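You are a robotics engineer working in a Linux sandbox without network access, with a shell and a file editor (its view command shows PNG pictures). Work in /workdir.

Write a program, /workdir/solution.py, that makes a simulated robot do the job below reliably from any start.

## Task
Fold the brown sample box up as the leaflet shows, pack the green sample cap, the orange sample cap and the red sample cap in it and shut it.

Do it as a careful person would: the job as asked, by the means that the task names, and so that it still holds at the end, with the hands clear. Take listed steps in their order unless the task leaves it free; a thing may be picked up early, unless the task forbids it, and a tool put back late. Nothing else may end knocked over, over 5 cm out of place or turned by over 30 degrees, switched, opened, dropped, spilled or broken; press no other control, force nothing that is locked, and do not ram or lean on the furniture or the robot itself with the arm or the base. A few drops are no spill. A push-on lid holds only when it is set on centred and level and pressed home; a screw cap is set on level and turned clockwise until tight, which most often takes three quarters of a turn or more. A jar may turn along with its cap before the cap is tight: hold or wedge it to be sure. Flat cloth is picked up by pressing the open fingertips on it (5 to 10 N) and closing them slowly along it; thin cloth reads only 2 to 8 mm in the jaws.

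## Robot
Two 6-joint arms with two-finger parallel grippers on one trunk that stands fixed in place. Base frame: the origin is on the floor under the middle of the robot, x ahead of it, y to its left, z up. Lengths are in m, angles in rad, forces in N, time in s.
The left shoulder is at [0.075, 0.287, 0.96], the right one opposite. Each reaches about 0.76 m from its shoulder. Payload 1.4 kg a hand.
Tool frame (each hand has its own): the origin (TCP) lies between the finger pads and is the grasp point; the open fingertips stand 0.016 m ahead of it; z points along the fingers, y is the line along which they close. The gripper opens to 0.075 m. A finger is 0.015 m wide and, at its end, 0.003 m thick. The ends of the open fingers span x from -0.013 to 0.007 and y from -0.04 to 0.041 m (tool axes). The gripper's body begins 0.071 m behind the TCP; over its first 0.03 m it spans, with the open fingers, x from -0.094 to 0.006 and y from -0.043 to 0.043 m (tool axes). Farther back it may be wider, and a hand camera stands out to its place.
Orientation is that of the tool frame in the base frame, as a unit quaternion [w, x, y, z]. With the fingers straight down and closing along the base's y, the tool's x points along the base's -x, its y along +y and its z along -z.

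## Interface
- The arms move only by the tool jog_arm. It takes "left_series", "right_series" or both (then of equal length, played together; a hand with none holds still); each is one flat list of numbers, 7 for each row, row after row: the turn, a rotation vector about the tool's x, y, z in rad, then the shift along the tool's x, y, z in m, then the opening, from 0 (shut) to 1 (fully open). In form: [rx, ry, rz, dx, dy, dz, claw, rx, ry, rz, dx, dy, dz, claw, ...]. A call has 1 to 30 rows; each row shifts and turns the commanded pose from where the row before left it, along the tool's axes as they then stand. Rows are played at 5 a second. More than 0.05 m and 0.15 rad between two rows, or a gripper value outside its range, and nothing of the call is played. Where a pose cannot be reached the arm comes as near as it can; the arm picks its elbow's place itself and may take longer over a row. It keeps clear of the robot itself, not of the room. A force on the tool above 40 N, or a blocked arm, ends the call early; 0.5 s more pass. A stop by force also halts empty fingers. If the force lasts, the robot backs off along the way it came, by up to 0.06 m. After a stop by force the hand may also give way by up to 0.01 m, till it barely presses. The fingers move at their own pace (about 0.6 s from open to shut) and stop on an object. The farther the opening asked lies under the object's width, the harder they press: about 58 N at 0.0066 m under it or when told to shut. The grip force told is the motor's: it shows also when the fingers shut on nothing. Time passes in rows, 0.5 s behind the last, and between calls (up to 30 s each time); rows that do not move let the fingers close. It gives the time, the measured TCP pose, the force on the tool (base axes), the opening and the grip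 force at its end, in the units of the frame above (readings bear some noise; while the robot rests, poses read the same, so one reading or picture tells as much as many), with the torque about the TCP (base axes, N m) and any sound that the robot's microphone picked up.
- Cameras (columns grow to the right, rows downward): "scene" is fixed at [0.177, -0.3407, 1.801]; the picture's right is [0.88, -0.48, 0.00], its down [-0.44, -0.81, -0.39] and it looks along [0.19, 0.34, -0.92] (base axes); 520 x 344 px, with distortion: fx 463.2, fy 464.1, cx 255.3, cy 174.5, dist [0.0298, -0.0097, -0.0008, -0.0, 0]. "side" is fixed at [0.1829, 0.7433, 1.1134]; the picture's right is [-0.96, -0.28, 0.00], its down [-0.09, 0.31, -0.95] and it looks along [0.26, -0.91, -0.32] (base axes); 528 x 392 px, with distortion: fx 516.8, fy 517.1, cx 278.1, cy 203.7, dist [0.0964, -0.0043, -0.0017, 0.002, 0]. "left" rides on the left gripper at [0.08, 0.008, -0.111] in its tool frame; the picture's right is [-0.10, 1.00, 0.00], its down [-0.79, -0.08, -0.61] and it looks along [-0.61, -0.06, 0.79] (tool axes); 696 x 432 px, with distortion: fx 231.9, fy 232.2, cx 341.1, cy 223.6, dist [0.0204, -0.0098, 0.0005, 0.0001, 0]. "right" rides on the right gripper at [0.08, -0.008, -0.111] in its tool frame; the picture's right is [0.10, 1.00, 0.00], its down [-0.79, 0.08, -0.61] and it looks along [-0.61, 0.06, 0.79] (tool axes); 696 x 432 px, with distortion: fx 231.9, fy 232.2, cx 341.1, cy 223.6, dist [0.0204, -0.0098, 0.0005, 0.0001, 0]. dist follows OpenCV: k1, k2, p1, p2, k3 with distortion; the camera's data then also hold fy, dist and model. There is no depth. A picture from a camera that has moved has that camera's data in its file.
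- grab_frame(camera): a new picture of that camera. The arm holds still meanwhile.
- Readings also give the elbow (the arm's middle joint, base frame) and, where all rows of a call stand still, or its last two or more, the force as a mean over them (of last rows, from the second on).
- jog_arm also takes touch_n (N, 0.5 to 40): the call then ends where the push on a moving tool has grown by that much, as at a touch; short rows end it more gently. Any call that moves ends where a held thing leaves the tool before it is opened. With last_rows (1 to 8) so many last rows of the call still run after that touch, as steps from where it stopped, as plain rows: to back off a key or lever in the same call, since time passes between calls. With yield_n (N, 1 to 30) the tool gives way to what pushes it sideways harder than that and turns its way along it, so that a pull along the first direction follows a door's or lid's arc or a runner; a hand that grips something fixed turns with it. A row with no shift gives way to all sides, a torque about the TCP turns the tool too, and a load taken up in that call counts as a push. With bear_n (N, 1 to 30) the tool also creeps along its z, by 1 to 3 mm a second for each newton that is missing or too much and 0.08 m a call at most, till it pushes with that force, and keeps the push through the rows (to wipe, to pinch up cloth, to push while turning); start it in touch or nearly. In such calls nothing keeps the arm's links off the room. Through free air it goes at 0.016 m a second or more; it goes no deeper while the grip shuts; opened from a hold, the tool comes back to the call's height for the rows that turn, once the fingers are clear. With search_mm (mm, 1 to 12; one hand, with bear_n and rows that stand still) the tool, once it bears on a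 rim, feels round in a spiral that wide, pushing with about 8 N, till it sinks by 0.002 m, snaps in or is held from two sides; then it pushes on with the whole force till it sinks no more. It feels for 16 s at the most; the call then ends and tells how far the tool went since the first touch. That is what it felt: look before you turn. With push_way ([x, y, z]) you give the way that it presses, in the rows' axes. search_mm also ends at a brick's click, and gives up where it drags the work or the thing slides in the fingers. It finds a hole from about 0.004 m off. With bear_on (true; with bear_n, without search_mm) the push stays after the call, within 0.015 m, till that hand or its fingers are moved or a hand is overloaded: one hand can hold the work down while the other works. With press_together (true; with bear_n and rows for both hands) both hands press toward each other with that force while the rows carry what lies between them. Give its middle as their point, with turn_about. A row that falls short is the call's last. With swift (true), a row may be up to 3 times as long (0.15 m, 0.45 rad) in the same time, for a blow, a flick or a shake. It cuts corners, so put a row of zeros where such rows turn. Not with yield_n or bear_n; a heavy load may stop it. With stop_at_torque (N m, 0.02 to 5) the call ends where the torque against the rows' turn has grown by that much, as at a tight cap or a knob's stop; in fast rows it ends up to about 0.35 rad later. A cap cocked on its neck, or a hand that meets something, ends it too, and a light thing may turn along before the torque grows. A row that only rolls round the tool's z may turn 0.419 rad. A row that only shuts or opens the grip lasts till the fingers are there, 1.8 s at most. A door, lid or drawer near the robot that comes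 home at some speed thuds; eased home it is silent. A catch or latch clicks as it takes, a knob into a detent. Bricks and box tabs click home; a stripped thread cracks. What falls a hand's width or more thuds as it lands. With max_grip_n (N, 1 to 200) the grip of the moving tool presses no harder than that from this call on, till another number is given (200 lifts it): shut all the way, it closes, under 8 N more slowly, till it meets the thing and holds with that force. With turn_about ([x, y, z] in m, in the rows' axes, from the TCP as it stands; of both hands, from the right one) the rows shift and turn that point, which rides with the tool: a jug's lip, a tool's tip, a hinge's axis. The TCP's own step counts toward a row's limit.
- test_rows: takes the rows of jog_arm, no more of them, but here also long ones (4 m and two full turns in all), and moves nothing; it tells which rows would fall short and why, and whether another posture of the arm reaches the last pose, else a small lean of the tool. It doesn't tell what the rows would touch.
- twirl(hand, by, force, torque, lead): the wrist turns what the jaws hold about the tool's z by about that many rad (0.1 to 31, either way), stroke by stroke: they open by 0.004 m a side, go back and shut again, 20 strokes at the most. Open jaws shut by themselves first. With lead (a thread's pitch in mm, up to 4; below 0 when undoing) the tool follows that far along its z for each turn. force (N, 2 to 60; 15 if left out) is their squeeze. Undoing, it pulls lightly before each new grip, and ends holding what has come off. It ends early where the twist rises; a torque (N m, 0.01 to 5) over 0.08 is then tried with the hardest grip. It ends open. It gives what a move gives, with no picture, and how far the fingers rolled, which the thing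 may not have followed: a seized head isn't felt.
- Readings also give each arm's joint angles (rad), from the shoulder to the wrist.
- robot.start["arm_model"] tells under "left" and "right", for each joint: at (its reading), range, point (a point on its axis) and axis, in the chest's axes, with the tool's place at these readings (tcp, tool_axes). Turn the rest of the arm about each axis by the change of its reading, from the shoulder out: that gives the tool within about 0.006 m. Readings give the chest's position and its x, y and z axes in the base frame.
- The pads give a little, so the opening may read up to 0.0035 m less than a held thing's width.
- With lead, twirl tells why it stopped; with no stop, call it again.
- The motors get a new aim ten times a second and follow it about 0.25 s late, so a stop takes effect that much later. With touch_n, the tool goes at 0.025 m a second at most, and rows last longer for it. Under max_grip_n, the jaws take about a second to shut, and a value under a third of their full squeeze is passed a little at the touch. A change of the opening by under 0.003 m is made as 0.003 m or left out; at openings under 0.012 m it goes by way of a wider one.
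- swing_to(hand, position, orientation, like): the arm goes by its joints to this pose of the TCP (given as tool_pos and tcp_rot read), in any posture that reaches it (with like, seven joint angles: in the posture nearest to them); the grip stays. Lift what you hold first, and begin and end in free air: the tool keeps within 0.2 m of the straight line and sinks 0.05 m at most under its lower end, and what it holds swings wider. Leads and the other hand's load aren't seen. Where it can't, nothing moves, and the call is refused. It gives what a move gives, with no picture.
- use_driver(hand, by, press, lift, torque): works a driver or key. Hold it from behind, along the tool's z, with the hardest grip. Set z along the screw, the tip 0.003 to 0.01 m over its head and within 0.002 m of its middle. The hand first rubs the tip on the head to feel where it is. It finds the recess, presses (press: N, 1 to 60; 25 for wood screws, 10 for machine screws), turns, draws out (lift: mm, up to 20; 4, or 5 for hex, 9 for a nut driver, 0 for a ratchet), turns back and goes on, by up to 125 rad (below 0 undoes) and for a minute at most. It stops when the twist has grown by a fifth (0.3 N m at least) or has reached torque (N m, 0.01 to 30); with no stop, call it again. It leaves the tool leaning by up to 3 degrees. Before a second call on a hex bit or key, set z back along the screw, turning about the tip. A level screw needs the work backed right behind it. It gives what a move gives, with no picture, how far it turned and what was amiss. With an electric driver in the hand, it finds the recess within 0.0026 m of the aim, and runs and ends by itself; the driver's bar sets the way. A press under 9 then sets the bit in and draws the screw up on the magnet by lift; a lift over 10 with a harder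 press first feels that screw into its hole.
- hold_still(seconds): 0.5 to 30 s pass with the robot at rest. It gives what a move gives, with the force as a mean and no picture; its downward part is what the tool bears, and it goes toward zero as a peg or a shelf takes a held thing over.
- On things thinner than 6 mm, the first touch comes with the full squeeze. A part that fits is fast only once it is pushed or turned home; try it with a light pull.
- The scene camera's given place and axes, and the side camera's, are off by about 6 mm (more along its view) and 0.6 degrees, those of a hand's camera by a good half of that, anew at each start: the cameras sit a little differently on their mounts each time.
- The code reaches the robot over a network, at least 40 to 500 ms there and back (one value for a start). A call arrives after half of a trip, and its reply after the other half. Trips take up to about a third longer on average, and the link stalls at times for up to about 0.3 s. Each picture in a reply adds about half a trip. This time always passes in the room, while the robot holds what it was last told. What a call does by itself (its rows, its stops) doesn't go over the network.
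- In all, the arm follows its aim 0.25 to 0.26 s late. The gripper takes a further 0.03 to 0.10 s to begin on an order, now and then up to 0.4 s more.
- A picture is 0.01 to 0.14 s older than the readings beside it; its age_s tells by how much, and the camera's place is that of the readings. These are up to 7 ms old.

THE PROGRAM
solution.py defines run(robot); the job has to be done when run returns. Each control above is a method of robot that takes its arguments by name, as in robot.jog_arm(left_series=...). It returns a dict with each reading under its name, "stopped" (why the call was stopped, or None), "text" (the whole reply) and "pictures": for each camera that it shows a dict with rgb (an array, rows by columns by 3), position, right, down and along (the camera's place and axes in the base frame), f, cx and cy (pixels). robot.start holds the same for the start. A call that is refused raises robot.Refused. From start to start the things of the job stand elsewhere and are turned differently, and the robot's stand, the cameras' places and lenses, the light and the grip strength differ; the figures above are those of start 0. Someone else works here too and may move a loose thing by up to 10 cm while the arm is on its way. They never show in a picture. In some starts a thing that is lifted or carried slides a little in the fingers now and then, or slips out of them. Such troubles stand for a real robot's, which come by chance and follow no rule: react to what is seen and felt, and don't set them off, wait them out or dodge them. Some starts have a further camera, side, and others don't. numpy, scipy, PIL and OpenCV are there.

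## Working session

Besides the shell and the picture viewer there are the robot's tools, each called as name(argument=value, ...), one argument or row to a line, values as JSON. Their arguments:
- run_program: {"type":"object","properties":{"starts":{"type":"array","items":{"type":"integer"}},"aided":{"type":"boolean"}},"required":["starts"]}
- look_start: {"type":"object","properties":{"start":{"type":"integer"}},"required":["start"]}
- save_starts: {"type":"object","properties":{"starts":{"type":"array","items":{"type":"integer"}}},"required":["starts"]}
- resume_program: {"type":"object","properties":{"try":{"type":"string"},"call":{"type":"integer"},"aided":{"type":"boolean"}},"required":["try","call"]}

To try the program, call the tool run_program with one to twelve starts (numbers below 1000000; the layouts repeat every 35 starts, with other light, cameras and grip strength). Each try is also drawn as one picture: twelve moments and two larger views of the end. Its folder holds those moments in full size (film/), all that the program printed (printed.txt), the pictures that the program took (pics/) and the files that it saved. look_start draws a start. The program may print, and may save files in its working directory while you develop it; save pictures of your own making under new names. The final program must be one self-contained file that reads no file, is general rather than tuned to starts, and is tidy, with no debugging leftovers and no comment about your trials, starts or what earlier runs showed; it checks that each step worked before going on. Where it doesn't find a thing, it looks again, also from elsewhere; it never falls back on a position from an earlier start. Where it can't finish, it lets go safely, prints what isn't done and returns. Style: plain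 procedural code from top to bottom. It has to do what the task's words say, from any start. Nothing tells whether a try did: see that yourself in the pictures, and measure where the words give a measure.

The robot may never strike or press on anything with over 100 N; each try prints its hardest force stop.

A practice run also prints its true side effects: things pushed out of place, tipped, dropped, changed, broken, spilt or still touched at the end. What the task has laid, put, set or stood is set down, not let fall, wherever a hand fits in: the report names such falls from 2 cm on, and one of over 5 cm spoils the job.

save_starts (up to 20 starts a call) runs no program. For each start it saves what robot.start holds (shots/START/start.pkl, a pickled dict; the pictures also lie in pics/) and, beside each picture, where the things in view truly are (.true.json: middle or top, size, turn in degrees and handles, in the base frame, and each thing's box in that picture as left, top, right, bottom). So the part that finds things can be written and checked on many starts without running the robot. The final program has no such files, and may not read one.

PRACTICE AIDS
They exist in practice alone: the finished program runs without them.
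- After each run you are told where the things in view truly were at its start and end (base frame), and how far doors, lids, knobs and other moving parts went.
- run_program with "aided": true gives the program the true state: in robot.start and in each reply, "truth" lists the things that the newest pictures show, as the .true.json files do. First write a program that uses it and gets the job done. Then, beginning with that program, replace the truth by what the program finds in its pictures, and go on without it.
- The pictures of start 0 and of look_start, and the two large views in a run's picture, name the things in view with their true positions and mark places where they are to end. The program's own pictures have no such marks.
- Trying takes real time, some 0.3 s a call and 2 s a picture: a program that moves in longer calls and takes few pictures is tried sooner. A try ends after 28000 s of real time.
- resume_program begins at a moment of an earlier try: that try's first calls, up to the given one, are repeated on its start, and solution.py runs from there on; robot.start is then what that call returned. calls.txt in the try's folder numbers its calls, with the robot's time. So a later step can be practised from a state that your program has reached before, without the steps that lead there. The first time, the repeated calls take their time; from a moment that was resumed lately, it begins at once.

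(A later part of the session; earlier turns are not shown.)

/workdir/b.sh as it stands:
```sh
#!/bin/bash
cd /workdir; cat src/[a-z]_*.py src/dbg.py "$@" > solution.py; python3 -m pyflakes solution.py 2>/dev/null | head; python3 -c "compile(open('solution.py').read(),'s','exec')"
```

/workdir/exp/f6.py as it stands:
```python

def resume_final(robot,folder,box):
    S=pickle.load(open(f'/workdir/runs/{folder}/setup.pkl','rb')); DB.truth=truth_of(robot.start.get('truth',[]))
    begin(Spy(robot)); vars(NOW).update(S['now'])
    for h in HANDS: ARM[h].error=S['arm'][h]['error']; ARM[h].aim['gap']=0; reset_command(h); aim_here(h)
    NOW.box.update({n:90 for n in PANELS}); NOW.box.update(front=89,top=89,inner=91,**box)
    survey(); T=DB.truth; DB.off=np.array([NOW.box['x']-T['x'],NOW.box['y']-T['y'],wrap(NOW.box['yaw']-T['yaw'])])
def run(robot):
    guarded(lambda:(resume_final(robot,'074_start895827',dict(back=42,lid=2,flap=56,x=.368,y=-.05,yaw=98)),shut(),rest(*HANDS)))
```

```bash
cd /workdir; cat > lid.sh <<'EOF'
#!/bin/bash
cat runs/$1*/out.txt | grep -vE '^(rise|survey:|rest|come|hover|press|hold_front|get_behind|##|  measure)' | sed -E 's/(RS|LS|LFE|RFE|LBE|RBE|WT|IW|RW|LW|FW)[0-9]+(\([0-9]+\))? //g' | cut -c1-170
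EOF
chmod +x lid.sh; ./lid.sh 077
```

```text
SURVEY 0.368 -0.050 98.0 BW42 LF56 box[-3 5 -1.0]
push_lid_upright:1 t1128 l[67 0 108] e[1 0 -0] w0 F[3 4 1] BW88 lid5 box[0 -0 -0.1]
lower_lid:8      t1130 l[64 2 107] e[-2 2 -1] w72 F[1 0 2] BW90 lid6 box[0 -0 -0.1]
lower_lid:9      t1131 l[52 1 107] e[2 1 1] w72 F[5 3 1] BW91 lid15 box[0 -0 -0.1]
lower_lid:9      t1132 l[36 1 101] e[1 1 0] w72 F[5 3 2] BW91 lid30 box[0 -0 -0.1]
lower_lid:9      t1133 l[24 1 91] e[1 1 -1] w72 F[5 4 2] BW91 lid44 box[0 -0 -0.1]
lower_lid:9      t1134 l[13 -0 84] e[1 -0 4] w72 F[6 3 4] BW91 lid54 box[0 -0 -0.1]
lower_lid:16     t1137 l[71 -1 36] e[1 -1 4] w72 F[7 4 5] BW91 lid55 box[0 -0 -0.1]
  lid by finger 53.4 true 55.2
lower_lid:16     t1138 l[71 -0 36] e[1 -0 4] w72 F[7 4 5] BW91 lid55 box[0 -0 -0.1]
  lid by finger 53.4 true 55.2
lower_lid:16     t1140 l[70 -0 35] e[0 -0 4] w72 F[6 4 6] BW91 lid56 box[0 -0 -0.1]
  lid by finger 54.2 true 56.1
lower_lid:16     t1141 l[71 -1 34] e[1 -1 3] w72 F[5 3 6] BW91 lid56 box[0 -0 -0.1]
  lid by finger 54.4 true 56.2
lower_lid:16     t1142 l[70 -1 33] e[0 -1 1] w72 F[5 3 4] BW91 lid58 box[0 -0 -0.1]
  lid by finger 56.2 true 58.3
lower_lid:16     t1144 l[70 -1 33] e[0 -1 1] w72 F[4 2 5] BW91 lid58 box[0 -0 -0.1]
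  lid by finger 56.1 true 58.5
lower_lid:16     t1145 l[70 -1 31] e[1 -1 -0] w72 F[4 2 5] BW91 lid58 box[0 -0 -0.1]
  lid by finger 57.3 true 59.1
lower_lid:16     t1146 l[70 -1 30] e[0 -1 -1] w72 F[3 1 4] BW91 lid60 box[0 -0 -0.1]
  lid by finger 58.4 true 60.7
tuck_flap:3      t1149 r[-110 -6 126] e[0 -6 1] w0 F[1 0 -1] BW91 lid60 box[0 -0 0.1]
tuck_flap:6      t1151 r[-64 -3 105] e[-1 -3 3] w38 F[2 -3 0] BW91 lid61 box[0 -0 -0.2]
tuck_flap:7      t1153 r[-63 -2 104] e[0 -2 2] w38 F[-0 -1 1] BW91 lid61 box[0 -0 -0.2]
tuck_flap:9      t1155 l[66 0 32] e[-1 0 0] w73 F[9 4 1] r[-51 3 66] e[5 3 -3] w38 F[-3 -1 3] BW89 lid70 LF107 box[-4 0 0.3]
tuck_flap:16     t1157 l[66 0 31] e[-0 0 -1] w73 F[8 4 1] r[-51 3 61] e[3 3 -3] w38 F[-4 -0 4] BW88 lid72 LF110 box[-4 0 0.3]
tuck_flap:16     t1158 l[66 -0 31] e[-1 -0 -0] w73 F[8 3 0] r[-51 3 60] e[3 3 -4] w38 F[-3 -1 3] BW88 lid73 LF110 box[-5 0 0.3]
tuck_flap:17     t1160 r[-53 3 47] e[3 3 -0] w38 F[-3 -0 3] BW88 lid80 LF108 box[-5 0 0.3]
close_lid:8      t1164 l[62 -1 34] e[-6 -1 2] w72 F[1 -0 1] r[-64 3 42] e[-1 3 -2] w38 F[1 -2 14] BW87 lid96 LF84 box[-10 1 -0.1]
draw_back:2      t1173 l[125 -2 48] e[-3 -2 -4] w72 F[-2 -3 -3] BW87 lid96 LF83 box[-10 1 0.1]
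lift_off:1       t1175 r[-62 -6 117] e[1 -6 -2] w38 F[1 1 -1] BW87 lid96 LF84 box[-10 1 0.3]
SURVEY 0.369 -0.060 97.5 BW87 lid88(96) LF84 box[1 1 0.7]
```

```bash
cd /workdir; cat > exp/f7.py <<'EOF'

_oc=over_corner; _ll=lower_lid; NN=[0]
def lower_lid():
    NN[0]+=1; _ll()
def over_corner(lid,flap,force=0.0):
    d=BIAS.get(NN[0],0)
    return _oc(lid,flap+d*np.clip((flap-57)/25,0,1),force)
EOF
echo "BIAS={1:-24}" > exp/bias.py; ./b.sh exp/f6.py exp/f7.py exp/bias.py
```

```text
(no output)
```

resume_program(
  try="074_start895827",
  call=583,
  aided=true,
)

```text
start 895827: the program ran to its end; ended at 1182 s after 42 calls; force stops 0; side effects: none; picture: runs/078_start895827/film.png
truly, at the start (base frame, m): brown sample box middle [0.377, -0.04, 0.741], turned -166.0 degrees; sample cap middle [0.368, 0.231, 0.753], turned 111.0 degrees; brown sample box inside top [0.377, -0.042, 0.743], turned -166.0 degrees; sample cap middle [0.272, -0.4, 0.753], turned 124.0 degrees; sample cap middle [0.415, -0.38, 0.753], turned 139.0 degrees; brown sample box right front ear middle [0.237, 0.017, 0.741], turned to -0.0 degrees (shut 90.0, open 0.0); brown sample box right lid wing middle [0.309, -0.234, 0.741], turned to 0.0 degrees (shut 90.0, open 0.0); brown sample box right side middle [0.258, -0.069, 0.741], turned to 0.0 degrees (shut 90.0, open 0.0); brown sample box front wall middle [0.356, 0.044, 0.741], turned to -0.0 degrees (shut 90.0, open 0.0); brown sample box wall top middle [0.35, 0.068, 0.741], turned to -0.0 degrees (shut 90.0, open 0.0); brown sample box inner wall middle [0.344, 0.09, 0.741], turned to 0.0 degrees (shut 90.0, open 0.0); brown sample box lid flap middle [0.435, -0.28, 0.741], turned to 0.0 degrees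 (shut 90.0, open 0.0); brown sample box lid middle [0.417, -0.205, 0.741], turned to -0.0 degrees (shut 90.0, open 0.0); brown sample box right back ear middle [0.279, -0.153, 0.741], turned to 0.0 degrees (shut 90.0, open 0.0); brown sample box back wall middle [0.397, -0.125, 0.741], turned to -0.0 degrees (shut 90.0, open 0.0); brown sample box left front ear middle [0.474, 0.075, 0.741], turned to -0.0 degrees (shut 90.0, open 0.0)
truly, at the end (base frame, m): sample cap middle [0.307, -0.085, 0.756], turned 89.0 degrees; brown sample box inside top [0.365, -0.062, 0.743], turned 6.0 degrees; sample cap middle [0.367, -0.038, 0.756], turned 117.0 degrees; sample cap middle [0.422, -0.069, 0.756], turned 146.0 degrees; brown sample box wall top middle [0.372, -0.127, 0.783], turned to 90.3 degrees (shut 90.0, open 0.0); brown sample box front wall middle [0.373, -0.13, 0.762], turned to 89.3 degrees (shut 90.0, open 0.0); brown sample box inner wall middle [0.372, -0.123, 0.762], turned to 88.7 degrees (shut 90.0, open 0.0); brown sample box lid flap middle [0.371, -0.118, 0.76], turned to 83.4 degrees (shut 90.0, open 0.0); brown sample box left side middle [0.264, -0.075, 0.762], turned to 90.3 degrees (shut 90.0, open 0.0); brown sample box left lid wing middle [0.268, -0.069, 0.764], turned to 88.8 degrees (shut 90.0, open 0.0); leaflet middle [0.504, 0.5, 0.873], turned -90.0 degrees; brown sample box lid middle [0.364, -0.056, 0.779], turned to 96.0 degrees (shut 90.0, open 0.0); brown sample box left back ear middle [0.281, -0.009, 0.762], turned to 89.3 degrees (shut 90.0, open 0.0); brown sample box back wall middle [0.358, 0.004, 0.762], turned to 87.1 degrees (shut 90.0, open 0.0); brown sample box right back ear middle [0.436, 0.008, 0.762], turned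 to 89.3 degrees (shut 90.0, open 0.0); brown sample box right side middle [0.466, -0.052, 0.762], turned to 89.8 degrees (shut 90.0, open 0.0)
truly, parts that move: brown sample box right front ear turns from 90 (shut) to 0 (open) degrees: -0 at the start, -0 to -0 on the way, -0 at the end; brown sample box right lid wing turns from 90 (shut) to 0 (open) degrees: 0 at the start, 0 to 90 on the way, 89.5 at the end; brown sample box right side turns from 90 (shut) to 0 (open) degrees: 0 at the start, 0 to 89.8 on the way, 89.8 at the end; brown sample box front wall turns from 90 (shut) to 0 (open) degrees: -0 at the start, -0 to 90.6 on the way, 89.3 at the end; brown sample box wall top turns from 90 (shut) to 0 (open) degrees: -0 at the start, -0 to 90.4 on the way, 90.3 at the end; brown sample box inner wall turns from 90 (shut) to 0 (open) degrees: 0 at the start, 0 to 88.7 on the way, 88.7 at the end; brown sample box lid flap turns from 90 (shut) to 0 (open) degrees: 0 at the start, 0 to 101.7 on the way, 83.4 at the end; brown sample box lid turns from 90 (shut) to 0 (open) degrees: -0 at the start, -0 to 96 on the way, 96 at the end
```

```bash
cd /workdir; ./lid.sh 078 | grep -v "lower_lid\|lid by"
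```

```text
SURVEY 0.368 -0.050 98.0 BW42 LF56 box[-3 5 -1.0]
push_lid_upright:1 t1128 l[67 1 107] e[1 1 -1] w0 F[3 4 1] BW88 lid5 box[0 -0 -0.1]
tuck_flap:3      t1148 r[-107 -2 125] e[3 -2 0] w0 F[-0 1 -1] BW91 lid60 box[0 -0 -0.2]
tuck_flap:6      t1150 r[-62 -4 106] e[1 -4 4] w38 F[1 -3 1] BW91 lid60 box[0 -0 -0.1]
tuck_flap:7      t1152 r[-63 0 101] e[0 0 -1] w38 F[0 -1 2] BW91 lid60 box[-0 -0 -0.0]
tuck_flap:9      t1154 l[64 -1 33] e[-3 -1 2] w73 F[7 3 0] r[-55 1 75] e[7 1 -0] w38 F[-3 0 4] BW91 lid63 LF100 box[-5 -0 -0.1]
tuck_flap:16     t1155 l[64 -1 32] e[-3 -1 1] w73 F[8 4 1] r[-55 1 68] e[6 1 -1] w38 F[-3 -1 4] BW91 lid66 LF102 box[-5 -0 -0.1]
tuck_flap:16     t1156 l[64 -1 32] e[-2 -1 1] w73 F[7 3 0] r[-55 1 68] e[6 1 -1] w38 F[-3 0 3] BW91 lid67 LF102 box[-5 -0 -0.1]
tuck_flap:17     t1158 r[-63 1 52] e[2 1 1] w38 F[-3 -0 4] BW90 lid74 LF95 box[-7 -1 -0.5]
close_lid:8      t1162 l[62 -2 35] e[-6 -2 3] w72 F[-0 -1 2] r[-64 2 42] e[-1 2 -3] w38 F[-1 1 10] BW87 lid96 LF83 box[-10 0 -0.8]
draw_back:2      t1172 l[126 -1 49] e[-2 -1 -2] w72 F[-2 -2 -2] BW87 lid96 LF83 box[-10 0 -0.6]
lift_off:1       t1173 r[-63 -4 116] e[0 -4 -3] w38 F[0 1 -2] BW87 lid96 LF83 box[-10 0 -0.6]
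SURVEY 0.370 -0.060 96.8 BW88 lid90(96) LF84 box[1 0 0.7]
```

```bash
cd /workdir; cat > exp/f7.py <<'EOF'

_oc=over_corner; _ll=lower_lid; NN=[0]
def lower_lid():
    NN[0]+=1; _ll()
def over_corner(lid,flap,force=0.0):
    d,k=BIAS.get(NN[0],(0,1))
    return _oc(lid,flap+d*np.clip((flap-57)/25,0,1),force*k)
EOF
echo "BIAS={1:(-17,0.3)}" > exp/bias.py; ./b.sh exp/f6.py exp/f7.py exp/bias.py
```

```text
(no output)
```

resume_program(
  try="074_start895827",
  call=583,
  aided=true,
)

```text
start 895827: the program ran to its end; ended at 1190 s after 47 calls; force stops 0; side effects: none; picture: runs/079_start895827/film.png
truly, at the start (base frame, m): brown sample box middle [0.377, -0.04, 0.741], turned -166.0 degrees; sample cap middle [0.368, 0.231, 0.753], turned 111.0 degrees; brown sample box inside top [0.377, -0.042, 0.743], turned -166.0 degrees; sample cap middle [0.272, -0.4, 0.753], turned 124.0 degrees; sample cap middle [0.415, -0.38, 0.753], turned 139.0 degrees; brown sample box right front ear middle [0.237, 0.017, 0.741], turned to -0.0 degrees (shut 90.0, open 0.0); brown sample box right lid wing middle [0.309, -0.234, 0.741], turned to 0.0 degrees (shut 90.0, open 0.0); brown sample box right side middle [0.258, -0.069, 0.741], turned to 0.0 degrees (shut 90.0, open 0.0); brown sample box front wall middle [0.356, 0.044, 0.741], turned to -0.0 degrees (shut 90.0, open 0.0); brown sample box wall top middle [0.35, 0.068, 0.741], turned to -0.0 degrees (shut 90.0, open 0.0); brown sample box inner wall middle [0.344, 0.09, 0.741], turned to 0.0 degrees (shut 90.0, open 0.0); brown sample box lid flap middle [0.435, -0.28, 0.741], turned to 0.0 degrees (shut 90.0, open 0.0); brown sample box lid middle [0.417, -0.205, 0.741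], turned to -0.0 degrees (shut 90.0, open 0.0); brown sample box right back ear middle [0.279, -0.153, 0.741], turned to 0.0 degrees (shut 90.0, open 0.0); brown sample box back wall middle [0.397, -0.125, 0.741], turned to -0.0 degrees (shut 90.0, open 0.0); brown sample box left front ear middle [0.474, 0.075, 0.741], turned to -0.0 degrees (shut 90.0, open 0.0)
truly, at the end (base frame, m): sample cap middle [0.307, -0.085, 0.756], turned 90.0 degrees; brown sample box inside top [0.365, -0.061, 0.743], turned 8.0 degrees; sample cap middle [0.366, -0.036, 0.756], turned 119.0 degrees; sample cap middle [0.423, -0.066, 0.756], turned 147.0 degrees; brown sample box left front ear middle [0.299, -0.136, 0.762], turned to 89.5 degrees (shut 90.0, open 0.0); brown sample box wall top middle [0.374, -0.125, 0.783], turned to 90.2 degrees (shut 90.0, open 0.0); brown sample box front wall middle [0.375, -0.129, 0.762], turned to 89.3 degrees (shut 90.0, open 0.0); brown sample box inner wall middle [0.374, -0.122, 0.762], turned to 88.8 degrees (shut 90.0, open 0.0); brown sample box lid flap middle [0.373, -0.117, 0.76], turned to 83.4 degrees (shut 90.0, open 0.0); brown sample box left side middle [0.265, -0.077, 0.762], turned to 90.3 degrees (shut 90.0, open 0.0); brown sample box left lid wing middle [0.268, -0.071, 0.764], turned to 88.7 degrees (shut 90.0, open 0.0); leaflet middle [0.504, 0.5, 0.873], turned -90.0 degrees; brown sample box lid middle [0.364, -0.055, 0.779], turned to 96.0 degrees (shut 90.0, open 0.0); brown sample box back wall middle [0.356, 0.005, 0.762], turned to 87.1 degrees (shut 90.0, open 0.0); brown sample box left back ear middle [0.279, -0.01, 0.762], turned to 89.3 degrees (shut 90.0, open 0.0); brown sample box right back ear middle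 [0.434, 0.011, 0.762], turned to 89.3 degrees (shut 90.0, open 0.0)
truly, parts that move: brown sample box right front ear turns from 90 (shut) to 0 (open) degrees: -0 at the start, -0 to -0 on the way, -0 at the end; brown sample box right lid wing turns from 90 (shut) to 0 (open) degrees: 0 at the start, 0 to 90 on the way, 89.1 at the end; brown sample box right side turns from 90 (shut) to 0 (open) degrees: 0 at the start, 0 to 89.8 on the way, 89.8 at the end; brown sample box front wall turns from 90 (shut) to 0 (open) degrees: -0 at the start, -0 to 90.6 on the way, 89.3 at the end; brown sample box wall top turns from 90 (shut) to 0 (open) degrees: -0 at the start, -0 to 90.3 on the way, 90.2 at the end; brown sample box inner wall turns from 90 (shut) to 0 (open) degrees: 0 at the start, 0 to 88.8 on the way, 88.8 at the end; brown sample box lid flap turns from 90 (shut) to 0 (open) degrees: 0 at the start, 0 to 97.5 on the way, 83.4 at the end; brown sample box lid turns from 90 (shut) to 0 (open) degrees: -0 at the start, -0 to 96 on the way, 96 at the end
```

```bash
cd /workdir; ./lid.sh 079 | grep -v "lower_lid\|lid by"
```

```text
SURVEY 0.368 -0.050 98.0 BW42 LF56 box[-3 5 -1.0]
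push_lid_upright:1 t1128 l[67 1 107] e[2 1 -1] w0 F[2 4 1] BW88 lid5 box[0 -0 -0.1]
tuck_flap:3      t1149 r[-110 -7 126] e[-0 -7 1] w0 F[-1 1 -1] BW91 lid60 box[0 -0 0.1]
tuck_flap:6      t1152 r[-65 -4 106] e[-2 -4 5] w38 F[1 -2 1] BW91 lid60 box[0 -0 -0.2]
tuck_flap:7      t1153 r[-64 1 100] e[-1 1 -2] w38 F[-0 -0 2] BW91 lid60 box[0 -0 -0.2]
tuck_flap:9      t1156 l[62 -1 33] e[-5 -1 2] w72 F[7 4 0] r[-67 1 74] e[-4 1 0] w38 F[-2 0 3] BW91 lid67 LF80 box[-8 -0 0.3] z1 tilt1
tuck_flap:16     t1157 l[62 -1 33] e[-5 -1 2] w72 F[7 3 -0] r[-67 0 68] e[-5 0 0] w38 F[-2 0 3] BW91 lid69 LF82 box[-8 -1 0.3] z2 tilt1
tuck_flap:16     t1158 l[61 -1 33] e[-5 -1 2] w72 F[6 3 0] r[-66 1 66] e[-4 1 -2] w38 F[-3 0 3] BW91 lid70 LF86 box[-8 -1 0.3] z2 tilt1
tuck_flap:17     t1160 r[-67 -0 54] e[-3 -0 5] w38 F[-4 0 7] BW90 lid74 LF87 box[-8 -1 -0.1] z1 tilt1
tuck_flap:22     t1161 r[-66 0 56] e[-2 0 -4] w38 F[-2 1 -1] BW89 lid74 LF87 box[-8 -1 -0.1] z1 tilt1
tuck_flap:16     t1163 l[64 -0 32] e[-3 -0 1] w72 F[6 3 0] r[-59 1 64] e[2 1 -2] w38 F[-4 0 -1] BW84 lid74 LF98 box[-10 -0 0.3]
tuck_flap:16     t1164 l[64 -0 32] e[-3 -0 1] w72 F[5 2 0] r[-59 1 65] e[1 1 -2] w38 F[-3 1 -0] BW84 lid74 LF97 box[-10 -0 0.3]
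tuck_flap:17     t1166 r[-63 -0 52] e[-1 -0 4] w38 F[-2 -0 3] BW85 lid80 LF91 box[-10 -0 0.3]
close_lid:8      t1170 l[63 -0 33] e[-5 -0 1] w72 F[0 -1 1] r[-62 -1 42] e[1 -1 -2] w38 F[-1 -0 10] BW87 lid96 LF83 box[-9 0 0.8]
draw_back:2      t1179 l[127 -3 49] e[-1 -3 -3] w72 F[-2 -3 -2] BW87 lid96 LF83 box[-9 -0 1.1]
lift_off:1       t1181 r[-59 -8 117] e[4 -8 -2] w38 F[-0 -1 -2] BW87 lid96 LF83 box[-9 -0 1.1]
SURVEY 0.371 -0.059 98.5 BW87 lid88(96) LF84 box[1 1 0.8]
```

```bash
cd /workdir; echo "BIAS={1:(16,1.05)}" > exp/bias.py; ./b.sh exp/f6.py exp/f7.py exp/bias.py
```

```text
(no output)
```

resume_program(
  try="074_start895827",
  call=583,
  aided=true,
)

```text
start 895827: the program ran to its end; ended at 1480 s after 199 calls; force stops 0; side effects: none; picture: runs/080_start895827/film.png
truly, at the start (base frame, m): brown sample box middle [0.377, -0.04, 0.741], turned -166.0 degrees; sample cap middle [0.368, 0.231, 0.753], turned 111.0 degrees; brown sample box inside top [0.377, -0.042, 0.743], turned -166.0 degrees; sample cap middle [0.272, -0.4, 0.753], turned 124.0 degrees; sample cap middle [0.415, -0.38, 0.753], turned 139.0 degrees; brown sample box right front ear middle [0.237, 0.017, 0.741], turned to -0.0 degrees (shut 90.0, open 0.0); brown sample box right lid wing middle [0.309, -0.234, 0.741], turned to 0.0 degrees (shut 90.0, open 0.0); brown sample box right side middle [0.258, -0.069, 0.741], turned to 0.0 degrees (shut 90.0, open 0.0); brown sample box front wall middle [0.356, 0.044, 0.741], turned to -0.0 degrees (shut 90.0, open 0.0); brown sample box wall top middle [0.35, 0.068, 0.741], turned to -0.0 degrees (shut 90.0, open 0.0); brown sample box inner wall middle [0.344, 0.09, 0.741], turned to 0.0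 degrees (shut 90.0, open 0.0); brown sample box lid flap middle [0.435, -0.28, 0.741], turned to 0.0 degrees (shut 90.0, open 0.0); brown sample box lid middle [0.417, -0.205, 0.741], turned to -0.0 degrees (shut 90.0, open 0.0); brown sample box right back ear middle [0.279, -0.153, 0.741], turned to 0.0 degrees (shut 90.0, open 0.0); brown sample box back wall middle [0.397, -0.125, 0.741], turned to -0.0 degrees (shut 90.0, open 0.0); brown sample box left front ear middle [0.474, 0.075, 0.741], turned to -0.0 degrees (shut 90.0, open 0.0)
truly, at the end (base frame, m): brown sample box middle [0.427, -0.245, 0.741], turned 14.0 degrees; sample cap middle [0.359, -0.226, 0.756], turned 96.0 degrees; brown sample box inside top [0.426, -0.243, 0.743], turned 14.0 degrees; sample cap middle [0.422, -0.208, 0.756], turned 126.0 degrees; sample cap middle [0.479, -0.197, 0.756], turned 169.0 degrees; brown sample box lid flap middle [0.417, -0.207, 0.89], turned to 77.9 degrees (shut 90.0, open 0.0); brown sample box left lid wing middle [0.318, -0.211, 0.831], turned to 87.4 degrees (shut 90.0, open 0.0); brown sample box lid middle [0.409, -0.173, 0.833], turned to 55.2 degrees (shut 90.0, open 0.0); brown sample box left back ear middle [0.335, -0.2, 0.762], turned to 86.8 degrees (shut 90.0, open 0.0); brown sample box left side middle [0.328, -0.269, 0.762], turned to 90.0 degrees (shut 90.0, open 0.0); brown sample box right lid wing middle [0.508, -0.165, 0.831], turned to 87.3 degrees (shut 90.0, open 0.0); brown sample box back wall middle [0.408, -0.168, 0.758], turned to 52.0 degrees (shut 90.0, open 0.0); brown sample box wall top middle [0.442, -0.306, 0.783], turned to 90.0 degrees (shut 90.0, open 0.0); brown sample box inner wall middle [0.441, -0.303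, 0.762], turned to 89.0 degrees (shut 90.0, open 0.0); brown sample box front wall middle [0.442, -0.31, 0.762], turned to 89.3 degrees (shut 90.0, open 0.0); brown sample box right back ear middle [0.488, -0.163, 0.762], turned to 86.1 degrees (shut 90.0, open 0.0)
truly, parts that move: brown sample box right front ear turns from 90 (shut) to 0 (open) degrees: -0 at the start, -0 to -0 on the way, -0 at the end; brown sample box right lid wing turns from 90 (shut) to 0 (open) degrees: 0 at the start, 0 to 90 on the way, 87.3 at the end; brown sample box right side turns from 90 (shut) to 0 (open) degrees: 0 at the start, 0 to 89.2 on the way, 89.1 at the end; brown sample box front wall turns from 90 (shut) to 0 (open) degrees: -0 at the start, -0 to 90.7 on the way, 89.3 at the end; brown sample box wall top turns from 90 (shut) to 0 (open) degrees: -0 at the start, -0 to 90.3 on the way, 90 at the end; brown sample box inner wall turns from 90 (shut) to 0 (open) degrees: 0 at the start, 0 to 89.1 on the way, 89 at the end; brown sample box lid flap turns from 90 (shut) to 0 (open) degrees: 0 at the start, 0 to 133.4 on the way, 77.9 at the end; brown sample box lid turns from 90 (shut) to 0 (open) degrees: -0 at the start, -0 to 92 on the way, 55.2 at the end
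shut
    achieve("shut the lid", lambda: NOW.box["back"] > 80 and NOW.box["back"] + NOW.box["lid"] > 173, close_lid, 5,
    ~~~~~~~^^^^^^^^^^^^^^^^^^^^^^^^^^^^^^^^^^^^^^^^^^^^^^^^^^^^^^^^^^^^^^^^^^^^^^^^^^^^^^^^^^^^^^^^^^^^^^^^^^^^^^^
            {"back": (22, 94), "lid": (-10, 100)}, ({}, dict(back=88, lid=94, flap=84), dict(back=55, lid=55, flap=57)))
            ^^^^^^^^^^^^^^^^^^^^^^^^^^^^^^^^^^^^^^^^^^^^^^^^^^^^^^^^^^^^^^^^^^^^^^^^^^^^^^^^^^^^^^^^^^^^^^^^^^^^^^^^^^^^
  File "solution.py", line 977, in achieve
    raise Trouble(f"couldn't {what}")
<run_path>.Trouble: couldn't shut the lid
```

```bash
cd /workdir; ./lid.sh 080 | grep -v "lower_lid:[89]\|lid by"
```

```text
SURVEY 0.368 -0.050 98.0 BW42 LF56 box[-3 5 -1.0]
push_lid_upright:1 t1128 l[68 1 108] e[2 1 -1] w0 F[3 4 1] BW88 lid5 box[0 -0 -0.1]
lower_lid:16     t1137 l[70 0 36] e[1 0 4] w72 F[7 5 5] BW91 lid55 box[0 -0 -0.1]
lower_lid:16     t1138 l[70 -0 36] e[1 -0 4] w72 F[6 4 5] BW91 lid55 box[0 -0 -0.1]
lower_lid:16     t1140 l[70 -0 36] e[1 -0 4] w72 F[6 3 5] BW91 lid55 box[0 -0 -0.1]
lower_lid:16     t1141 l[71 0 33] e[1 0 2] w72 F[5 3 5] BW91 lid57 box[0 -0 -0.1]
lower_lid:16     t1143 l[70 -0 33] e[0 -0 2] w72 F[4 2 5] BW91 lid57 box[0 -0 -0.1]
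lower_lid:16     t1144 l[70 -0 32] e[1 -0 0] w72 F[4 3 4] BW91 lid58 box[0 -0 -0.1]
lower_lid:16     t1145 l[71 -1 31] e[1 -1 -0] w72 F[3 2 4] BW91 lid59 box[0 -0 -0.1]
lower_lid:16     t1147 l[70 -0 29] e[1 -0 -2] w72 F[3 1 4] BW91 lid60 box[0 -0 -0.1]
tuck_flap:3      t1149 r[-109 -5 123] e[1 -5 -2] w0 F[-1 1 -1] BW91 lid60 box[0 -0 0.1]
tuck_flap:6      t1152 r[-65 -3 106] e[-2 -3 5] w38 F[1 -2 1] BW91 lid61 box[0 -0 -0.2]
tuck_flap:7      t1153 r[-63 -1 102] e[-0 -1 1] w38 F[-0 -1 2] BW91 lid61 box[0 -0 -0.2]
tuck_flap:9      t1156 l[66 1 31] e[-0 1 -0] w73 F[8 4 1] r[-47 1 65] e[2 1 -2] w38 F[-5 0 4] BW89 lid70 LF116 box[-4 0 0.3]
tuck_flap:16     t1157 l[66 0 32] e[-1 0 0] w73 F[8 4 0] r[-39 3 62] e[9 3 -0] w38 F[-3 -0 4] BW86 lid70 LF128 box[-6 1 -0.1]
tuck_flap:16     t1158 l[65 -1 32] e[-1 -1 0] w73 F[7 4 0] r[-39 2 62] e[9 2 -1] w38 F[-3 -0 4] BW86 lid70 LF129 box[-7 1 0.3]
tuck_flap:17     t1160 r[-44 2 49] e[6 2 3] w38 F[-2 0 4] BW88 lid74 LF128 box[-8 0 0.3]
close_lid:8      t1164 l[74 -1 28] e[6 -1 -4] w72 F[4 0 2] r[-30 0 66] e[33 0 22] w42 F[-3 3 23] BW86 lid87 LF128 box[-4 -1 0.3] z22 tilt19
draw_back:2      t1174 l[126 -3 49] e[-3 -3 -3] w72 F[-2 -3 -3] BW86 lid87 LF129 box[-4 -2 0.2] z22 tilt19
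lift_off:1       t1175 r[-59 -4 113] e[4 -4 -7] w38 F[-0 1 -2] BW70 lid61 LF103 box[-44 -4 0.6]
SURVEY 0.380 -0.098 97.8 BW45(52) lid57(51) LF58(76) box[3 2 1.0]
lower_lid:12     t1196 l[88 3 23] e[3 3 -3] w72 F[0 1 -4] BW69 LF76 box[3 1 0.9]
lower_lid:12     t1197 l[84 1 26] e[4 1 -2] w72 F[2 1 -3] BW69 LF76 box[3 1 0.9]
lower_lid:12     t1198 l[78 2 27] e[3 2 -4] w72 F[2 1 -3] BW78 lid55 LF76 box[3 1 0.9]
lower_lid:12     t1200 l[73 1 26] e[3 1 -5] w72 F[3 0 -2] BW88 lid54 LF76 box[3 1 0.9]
lower_lid:12     t1201 l[72 0 27] e[3 0 -4] w72 F[5 2 -1] BW91 LF76 box[3 1 0.9]
lower_lid:16     t1202 l[73 1 30] e[3 1 -1] w72 F[4 2 -1] BW90 lid61 LF76 box[3 1 0.9]
lower_lid:16     t1204 l[72 0 30] e[3 0 -1] w72 F[4 2 0] BW90 lid61 LF76 box[3 1 0.9]
lower_lid:16     t1205 l[72 0 30] e[3 0 -1] w72 F[3 2 1] BW90 lid61 LF76 box[3 1 0.9]
lower_lid:16     t1206 l[74 1 29] e[4 1 -3] w72 F[3 3 1] BW89 lid63 LF76 box[3 1 0.9]
tuck_flap:3      t1209 r[-107 -3 123] e[3 -3 -2] w0 F[-0 1 -1] BW86 lid66 LF76 box[1 2 0.7]
unbend_flap:5    t1211 r[-13 9 110] e[2 9 -3] w0 F[-1 4 -0] BW85 lid67 LF76 box[-0 2 1.0]
unbend_flap:6    t1214 r[-38 2 59] e[2 2 0] w0 F[-1 1 10] BW86 lid87 LF47 box[-0 2 0.7]
unbend_flap:7    t1217 r[-109 1 119] e[1 1 -6] w0 F[1 1 -3] BW83 lid69 LF60 box[-1 2 0.8]
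tuck_flap:6      t1219 r[-63 1 100] e[0 1 -1] w38 F[1 0 2] BW83 lid69 LF60 box[-2 2 0.8]
tuck_flap:7      t1220 r[-65 1 99] e[-2 1 -3] w38 F[-0 -4 0] BW83 lid69 LF60 box[-2 2 0.8]
tuck_flap:9      t1223 l[63 -1 35] e[-4 -1 3] w72 F[7 3 1] r[-43 1 73] e[13 1 4] w38 F[-2 -1 4] BW82 lid67 LF124 box[-13 1 0.9]
tuck_flap:16     t1225 l[61 -1 35] e[-5 -1 4] w72 F[7 3 1] r[-40 0 70] e[15 0 6] w38 F[-2 -0 4] BW82 lid67 LF127 box[-14 1 0.9]
tuck_flap:16     t1226 l[61 -1 35] e[-5 -1 4] w72 F[7 4 1] r[-40 1 68] e[14 1 4] w38 F[-1 1 4] BW82 lid67 LF126 box[-14 1 0.9]
tuck_flap:17     t1228 r[-50 1 50] e[6 1 3] w39 F[-1 -0 4] BW85 lid77 LF126 box[-15 1 0.9]
close_lid:8      t1231 l[66 -3 30] e[-2 -3 -1] w72 F[-1 -3 -2] r[-48 0 65] e[15 0 21] w42 F[-4 2 22] BW86 lid86 LF115 box[-12 0 1.1] z13 tilt11
draw_back:2      t1241 l[129 0 50] e[0 0 -2] w72 F[-2 -3 -2] BW86 lid86 LF113 box[-10 -2 1.3] z12 tilt10
  !! 1243.6 ['stopped in row 5 (right hand): the held thing left the tool; the commanded pose is now the measured one']
lift_off:1       t1245 r[-63 -3 120] e[-0 -3 1] w38 F[1 -3 -1] BW73 lid62 LF76 box[-32 -3 1.8]
SURVEY 0.390 -0.139 98.7 BW44(52) lid59(51) LF58(76) box[3 3 0.9]
lower_lid:12     t1267 l[88 1 21] e[4 1 -5] w72 F[1 0 -3] BW70 LF76 box[3 3 0.9]
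lower_lid:12     t1268 l[83 2 24] e[4 2 -5] w72 F[2 -0 -2] BW70 LF76 box[3 3 0.9]
lower_lid:12     t1269 l[79 2 26] e[4 2 -4] w72 F[3 0 -2] BW77 lid56 LF76 box[3 3 0.9]
lower_lid:12     t1270 l[75 2 27] e[5 2 -5] w72 F[3 -0 -2] BW87 lid54 LF76 box[3 3 0.9]
lower_lid:12     t1272 l[72 1 32] e[3 1 0] w72 F[7 3 1] BW91 lid56 LF76 box[3 3 0.9] z2 tilt2
lower_lid:16     t1273 l[74 1 33] e[4 1 2] w72 F[6 4 1] BW90 LF76 box[3 3 0.9]
lower_lid:16     t1274 l[74 1 33] e[4 1 1] w72 F[4 2 2] BW90 LF76 box[3 3 0.9]
lower_lid:16     t1276 l[74 0 33] e[4 0 1] w72 F[6 3 2] BW90 LF76 box[3 3 0.9]
lower_lid:16     t1277 l[75 1 30] e[5 1 -2] w72 F[5 3 3] BW89 lid62 LF76 box[3 3 0.9]
lower_lid:16     t1278 l[74 1 29] e[4 1 -2] w72 F[5 3 2] BW88 lid65 LF76 box[3 3 0.9]
lower_lid:16     t1280 l[74 1 29] e[4 1 -2] w72 F[4 2 3] BW88 lid65 LF76 box[3 3 0.9]
lower_lid:16     t1281 l[75 0 26] e[5 0 -5] w72 F[4 3 2] BW86 lid70 LF76 box[3 3 0.9]
tuck_flap:3      t1284 r[-107 -8 127] e[3 -8 2] w0 F[0 0 -1] BW86 lid71 LF76 box[3 3 0.9]
unbend_flap:5    t1286 r[-13 1 113] e[3 1 -0] w0 F[-0 -3 -1] BW85 lid72 LF76 box[3 3 0.7]
unbend_flap:6    t1289 r[-39 4 58] e[1 4 -1] w0 F[0 0 5] BW87 lid86 LF44 box[3 3 0.7]
unbend_flap:7    t1292 r[-108 -2 125] e[2 -2 -0] w0 F[2 5 -1] BW84 lid75 LF60 box[3 1 1.1]
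tuck_flap:6      t1294 r[-64 2 99] e[-1 2 -2] w38 F[1 -0 2] BW84 lid75 LF60 box[2 2 1.0]
tuck_flap:7      t1295 r[-62 2 98] e[1 2 -3] w38 F[-0 1 -1] BW84 lid75 LF60 box[2 2 1.0]
tuck_flap:9      t1298 l[63 -3 32] e[-3 -3 0] w72 F[8 4 -1] r[-47 1 70] e[8 1 0] w38 F[-3 -1 3] BW84 lid73 LF120 box[-11 -1 0.1]
tuck_flap:16     t1299 l[63 -2 32] e[-3 -2 1] w72 F[8 3 0] r[-43 4 64] e[11 4 -0] w38 F[-2 -0 3] BW83 lid72 LF126 box[-11 0 -1.3]
tuck_flap:16     t1300 l[62 -2 33] e[-5 -2 1] w72 F[6 2 0] r[-45 5 63] e[10 5 -1] w38 F[-1 -0 3] BW83 lid72 LF126 box[-12 1 -0.4]
tuck_flap:17     t1302 r[-49 4 49] e[7 4 2] w38 F[-1 0 3] BW85 lid78 LF125 box[-13 1 0.5]
close_lid:8      t1306 l[69 -2 29] e[1 -2 -3] w72 F[-2 -4 -3] r[-46 2 59] e[17 2 14] w43 F[-3 2 21] BW87 lid92 LF112 box[-9 -1 1.3] z17 tilt14
draw_back:2      t1316 l[128 -1 48] e[0 -1 -4] w72 F[-3 -3 -2] BW87 lid92 LF112 box[-8 -3 1.3] z16 tilt14
lift_off:1       t1318 r[-62 -8 120] e[1 -8 0] w38 F[-0 1 -2] BW74 lid62 LF76 box[-27 -7 1.8]
SURVEY 0.401 -0.171 100.4 BW53 lid54 LF57(76) box[-0 1 0.3]
lower_lid:12     t1340 l[88 -0 23] e[4 -0 -3] w72 F[1 1 -2] BW65 lid60 LF76 box[-0 1 0.5]
lower_lid:12     t1341 l[82 1 26] e[2 1 -2] w72 F[3 1 -2] BW67 lid61 LF76 box[-0 1 0.5]
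lower_lid:12     t1342 l[79 1 26] e[4 1 -4] w72 F[3 1 -2] BW73 lid60 LF76 box[-0 1 0.5]
lower_lid:12     t1343 l[74 0 26] e[3 0 -6] w72 F[3 -1 -2] BW82 lid60 LF76 box[-0 1 0.5]
lower_lid:12     t1344 l[71 0 35] e[2 0 4] w72 F[6 5 0] BW85 lid61 LF76 box[-0 1 0.5] z4 tilt3
lower_lid:16     t1346 l[73 1 33] e[3 1 1] w72 F[6 4 1] BW86 lid64 LF76 box[-0 1 0.5] z1 tilt1
lower_lid:16     t1347 l[73 1 31] e[4 1 -0] w72 F[5 3 1] BW86 lid64 LF76 box[-0 1 0.5]
lower_lid:16     t1348 l[73 0 31] e[4 0 -0] w72 F[5 3 2] BW86 lid64 LF76 box[-0 1 0.5]
lower_lid:16     t1350 l[72 0 32] e[2 0 0] w72 F[5 2 3] BW86 lid65 LF76 box[-0 1 0.5]
lower_lid:16     t1351 l[73 0 31] e[3 0 -1] w72 F[4 2 2] BW85 lid66 LF76 box[-0 1 0.5]
lower_lid:16     t1353 l[73 -0 28] e[4 -0 -3] w72 F[4 3 2] BW83 lid71 LF76 box[-0 1 0.5]
tuck_flap:3      t1355 r[-109 -7 125] e[1 -7 -0] w0 F[0 1 -1] BW83 lid71 LF76 box[-0 2 0.2]
unbend_flap:5    t1357 r[-13 2 111] e[2 2 -2] w0 F[-0 -4 -0] BW83 lid71 LF76 box[-0 1 0.4]
unbend_flap:6    t1360 r[-39 1 60] e[1 1 1] w0 F[0 0 8] BW86 lid87 LF47 box[-0 1 0.5]
unbend_flap:7    t1364 r[-110 -3 127] e[-0 -3 2] w0 F[2 6 -1] BW84 lid73 LF60 box[-0 1 0.2]
tuck_flap:6      t1366 r[-64 -0 102] e[-1 -0 1] w38 F[0 -1 2] BW84 lid73 LF60 box[-1 1 0.2]
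tuck_flap:7      t1367 r[-63 1 101] e[-0 1 -1] w38 F[0 -0 2] BW84 lid73 LF60 box[-1 1 0.2]
tuck_flap:9      t1369 l[62 -2 34] e[-4 -2 2] w72 F[8 4 -0] r[-46 3 68] e[9 3 -2] w38 F[-2 -1 2] BW83 lid72 LF124 box[-11 1 -1.2]
tuck_flap:16     t1371 l[62 -2 34] e[-5 -2 3] w72 F[9 4 -0] r[-43 4 63] e[12 4 -1] w38 F[-3 -0 3] BW83 lid72 LF129 box[-12 2 -2.1]
tuck_flap:16     t1372 l[62 -2 34] e[-5 -2 3] w72 F[6 3 0] r[-42 4 63] e[12 4 -1] w38 F[-1 1 2] BW83 lid72 LF129 box[-12 2 -1.2]
tuck_flap:17     t1374 r[-49 7 48] e[7 7 1] w38 F[1 5 2] BW85 lid78 LF128 box[-15 2 -1.7]
close_lid:8      t1378 l[68 -1 28] e[0 -1 -4] w72 F[-2 -4 -3] r[-41 3 63] e[22 3 19] w42 F[-2 2 23] BW86 lid91 LF119 box[-9 0 -0.3] z21 tilt19
draw_back:2      t1387 l[128 -2 48] e[-0 -2 -3] w72 F[-3 -3 -2] BW86 lid91 LF119 box[-8 -1 -0.0] z21 tilt18
lift_off:1       t1389 r[-61 -9 119] e[2 -9 -1] w38 F[-0 1 -2] BW72 lid62 LF77 box[-33 -8 1.4]
SURVEY 0.415 -0.205 101.6 BW55(52) lid51(55) LF83(76) box[-1 2 0.4]
lower_lid:12     t1412 l[88 -2 25] e[4 -2 -1] w72 F[2 1 -1] BW64 lid60 LF76 box[-1 2 0.2]
lower_lid:12     t1413 l[82 -1 28] e[3 -1 -1] w72 F[4 2 -1] BW66 lid60 LF76 box[-1 2 0.2]
lower_lid:12     t1414 l[77 -1 27] e[3 -1 -4] w72 F[2 0 -3] BW73 lid60 LF76 box[-1 2 0.2]
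lower_lid:12     t1415 l[74 1 28] e[3 1 -3] w72 F[7 3 0] BW81 lid60 LF76 box[-1 2 0.2]
lower_lid:12     t1416 l[71 1 31] e[2 1 -1] w72 F[8 4 1] BW87 lid60 LF76 box[-1 2 0.2]
lower_lid:16     t1417 l[72 1 33] e[3 1 1] w72 F[7 4 1] BW86 lid63 LF76 box[-1 2 0.2]
lower_lid:16     t1419 l[72 -0 33] e[2 -0 1] w72 F[5 3 2] BW86 lid63 LF76 box[-1 2 0.2]
lower_lid:16     t1420 l[72 -0 33] e[3 -0 1] w72 F[6 4 2] BW86 lid63 LF76 box[-1 2 0.2]
lower_lid:16     t1422 l[73 -0 32] e[3 -0 0] w72 F[6 3 2] BW85 lid65 LF76 box[-1 2 0.2]
lower_lid:16     t1423 l[73 0 30] e[4 0 -2] w72 F[5 3 2] BW83 lid70 LF76 box[-1 2 0.2]
lower_lid:16     t1424 l[73 0 29] e[3 0 -2] w72 F[4 2 2] BW83 lid70 LF76 box[-1 2 0.2]
tuck_flap:3      t1427 r[-111 -6 121] e[-1 -6 -4] w0 F[0 1 -2] BW83 lid70 LF76 box[-1 2 0.2]
unbend_flap:5    t1429 r[-11 -0 110] e[4 -0 -3] w0 F[-1 -4 -0] BW83 lid70 LF76 box[-1 2 0.2]
unbend_flap:6    t1432 r[-38 1 58] e[3 1 -1] w0 F[-0 -0 7] BW86 lid88 LF43 box[-0 2 0.1]
unbend_flap:7    t1435 r[-111 -4 126] e[-1 -4 1] w0 F[2 5 -0] BW84 lid73 LF60 box[-1 1 0.4]
tuck_flap:6      t1437 r[-65 -1 99] e[-2 -1 -2] w38 F[0 -1 1] BW84 lid73 LF60 box[-2 1 0.6]
tuck_flap:7      t1439 r[-63 1 98] e[-0 1 -3] w38 F[-0 0 -0] BW84 lid73 LF60 box[-2 1 0.6]
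tuck_flap:9      t1441 l[62 -5 39] e[-5 -5 7] w72 F[9 2 1] r[-43 4 68] e[12 4 -2] w38 F[-3 -1 3] BW83 lid69 LF128 box[-13 -0 -0.2]
tuck_flap:16     t1443 l[62 -5 39] e[-5 -5 7] w72 F[10 4 1] r[-39 5 62] e[16 5 -2] w38 F[-2 0 3] BW83 lid70 LF133 box[-14 0 -0.6]
tuck_flap:16     t1444 l[61 -4 39] e[-6 -4 7] w72 F[8 2 0] r[-39 5 62] e[16 5 -2] w38 F[-1 -1 3] BW83 lid70 LF133 box[-14 1 0.0]
tuck_flap:17     t1446 r[-50 0 52] e[7 0 5] w38 F[1 4 2] BW84 lid74 LF131 box[-21 -4 1.2]
tuck_flap:22     t1447 r[-50 1 57] e[6 1 -1] w38 F[-0 0 -1] BW84 lid72 LF129 box[-22 -4 1.0]
tuck_flap:16     t1448 l[54 0 41] e[-12 0 9] w72 F[7 3 1] r[-46 0 66] e[6 0 3] w39 F[-4 -4 2] BW82 lid68 LF131 box[-22 -4 0.7]
tuck_flap:16     t1450 l[54 0 41] e[-13 0 9] w72 F[5 3 1] r[-46 -0 66] e[6 -0 3] w39 F[-3 -4 3] BW82 lid68 LF131 box[-22 -4 0.7]
tuck_flap:17     t1452 r[-51 0 51] e[3 0 5] w39 F[1 4 3] BW84 lid75 LF131 box[-22 -4 1.0]
tuck_flap:22     t1453 r[-51 0 55] e[3 0 -2] w38 F[-0 1 -2] BW84 lid73 LF130 box[-21 -4 1.0]
tuck_flap:16     t1454 l[56 1 40] e[-11 1 8] w72 F[4 3 1] r[-49 1 65] e[1 1 2] w39 F[-3 -4 2] BW83 lid70 LF129 box[-20 -3 1.2]
tuck_flap:16     t1455 l[59 1 39] e[-8 1 7] w72 F[5 3 1] r[-48 2 63] e[2 2 1] w39 F[-3 -3 3] BW83 lid71 LF129 box[-20 -3 1.0]
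tuck_flap:17     t1457 r[-52 -1 48] e[-0 -1 2] w38 F[2 4 2] BW85 lid79 LF128 box[-17 -5 1.4]
close_lid:8      t1461 l[72 1 24] e[4 1 -8] w72 F[-3 -4 -3] r[-38 4 60] e[25 4 15] w43 F[-2 2 23] BW86 lid92 LF118 box[-4 -2 1.3] z19 tilt17
draw_back:2      t1470 l[130 -2 47] e[2 -2 -4] w72 F[-3 -3 -2] BW86 lid92 LF118 box[-4 -3 1.3] z19 tilt16
  !! 1472.9 ['stopped in row 5 (right hand): the held thing left the tool; the commanded pose is now the measured one']
lift_off:1       t1474 r[-64 -3 120] e[-1 -3 1] w38 F[0 -3 -2] BW72 lid62 LF78 box[-35 -9 2.8]
SURVEY 0.433 -0.240 104.3 BW54 lid54 LF57(78) box[-1 3 0.4]
Traceback (most recent call last):
  File "solution.py", line 1861, in guarded
    try: f()
         ~^^
  File "solution.py", line 1874, in <lambda>
    guarded(lambda:(resume_final(robot,'074_start895827',dict(back=42,lid=2,flap=56,x=.368,y=-.05,yaw=98)),shut(),rest(*HANDS)))
                                                                                                           ~~~~^^
  File "solution.py", line 1717, in shut
    achieve("shut the lid", lambda: NOW.box["back"] > 80 and NOW.box["back"] + NOW.box["lid"] > 173, close_lid, 5,
    ~~~~~~~^^^^^^^^^^^^^^^^^^^^^^^^^^^^^^^^^^^^^^^^^^^^^^^^^^^^^^^^^^^^^^^^^^^^^^^^^^^^^^^^^^^^^^^^^^^^^^^^^^^^^^^
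  File "solution.py", line 977, in achieve
    raise Trouble(f"couldn't {what}")
<run_path>.Trouble: couldn't shut the lid
```

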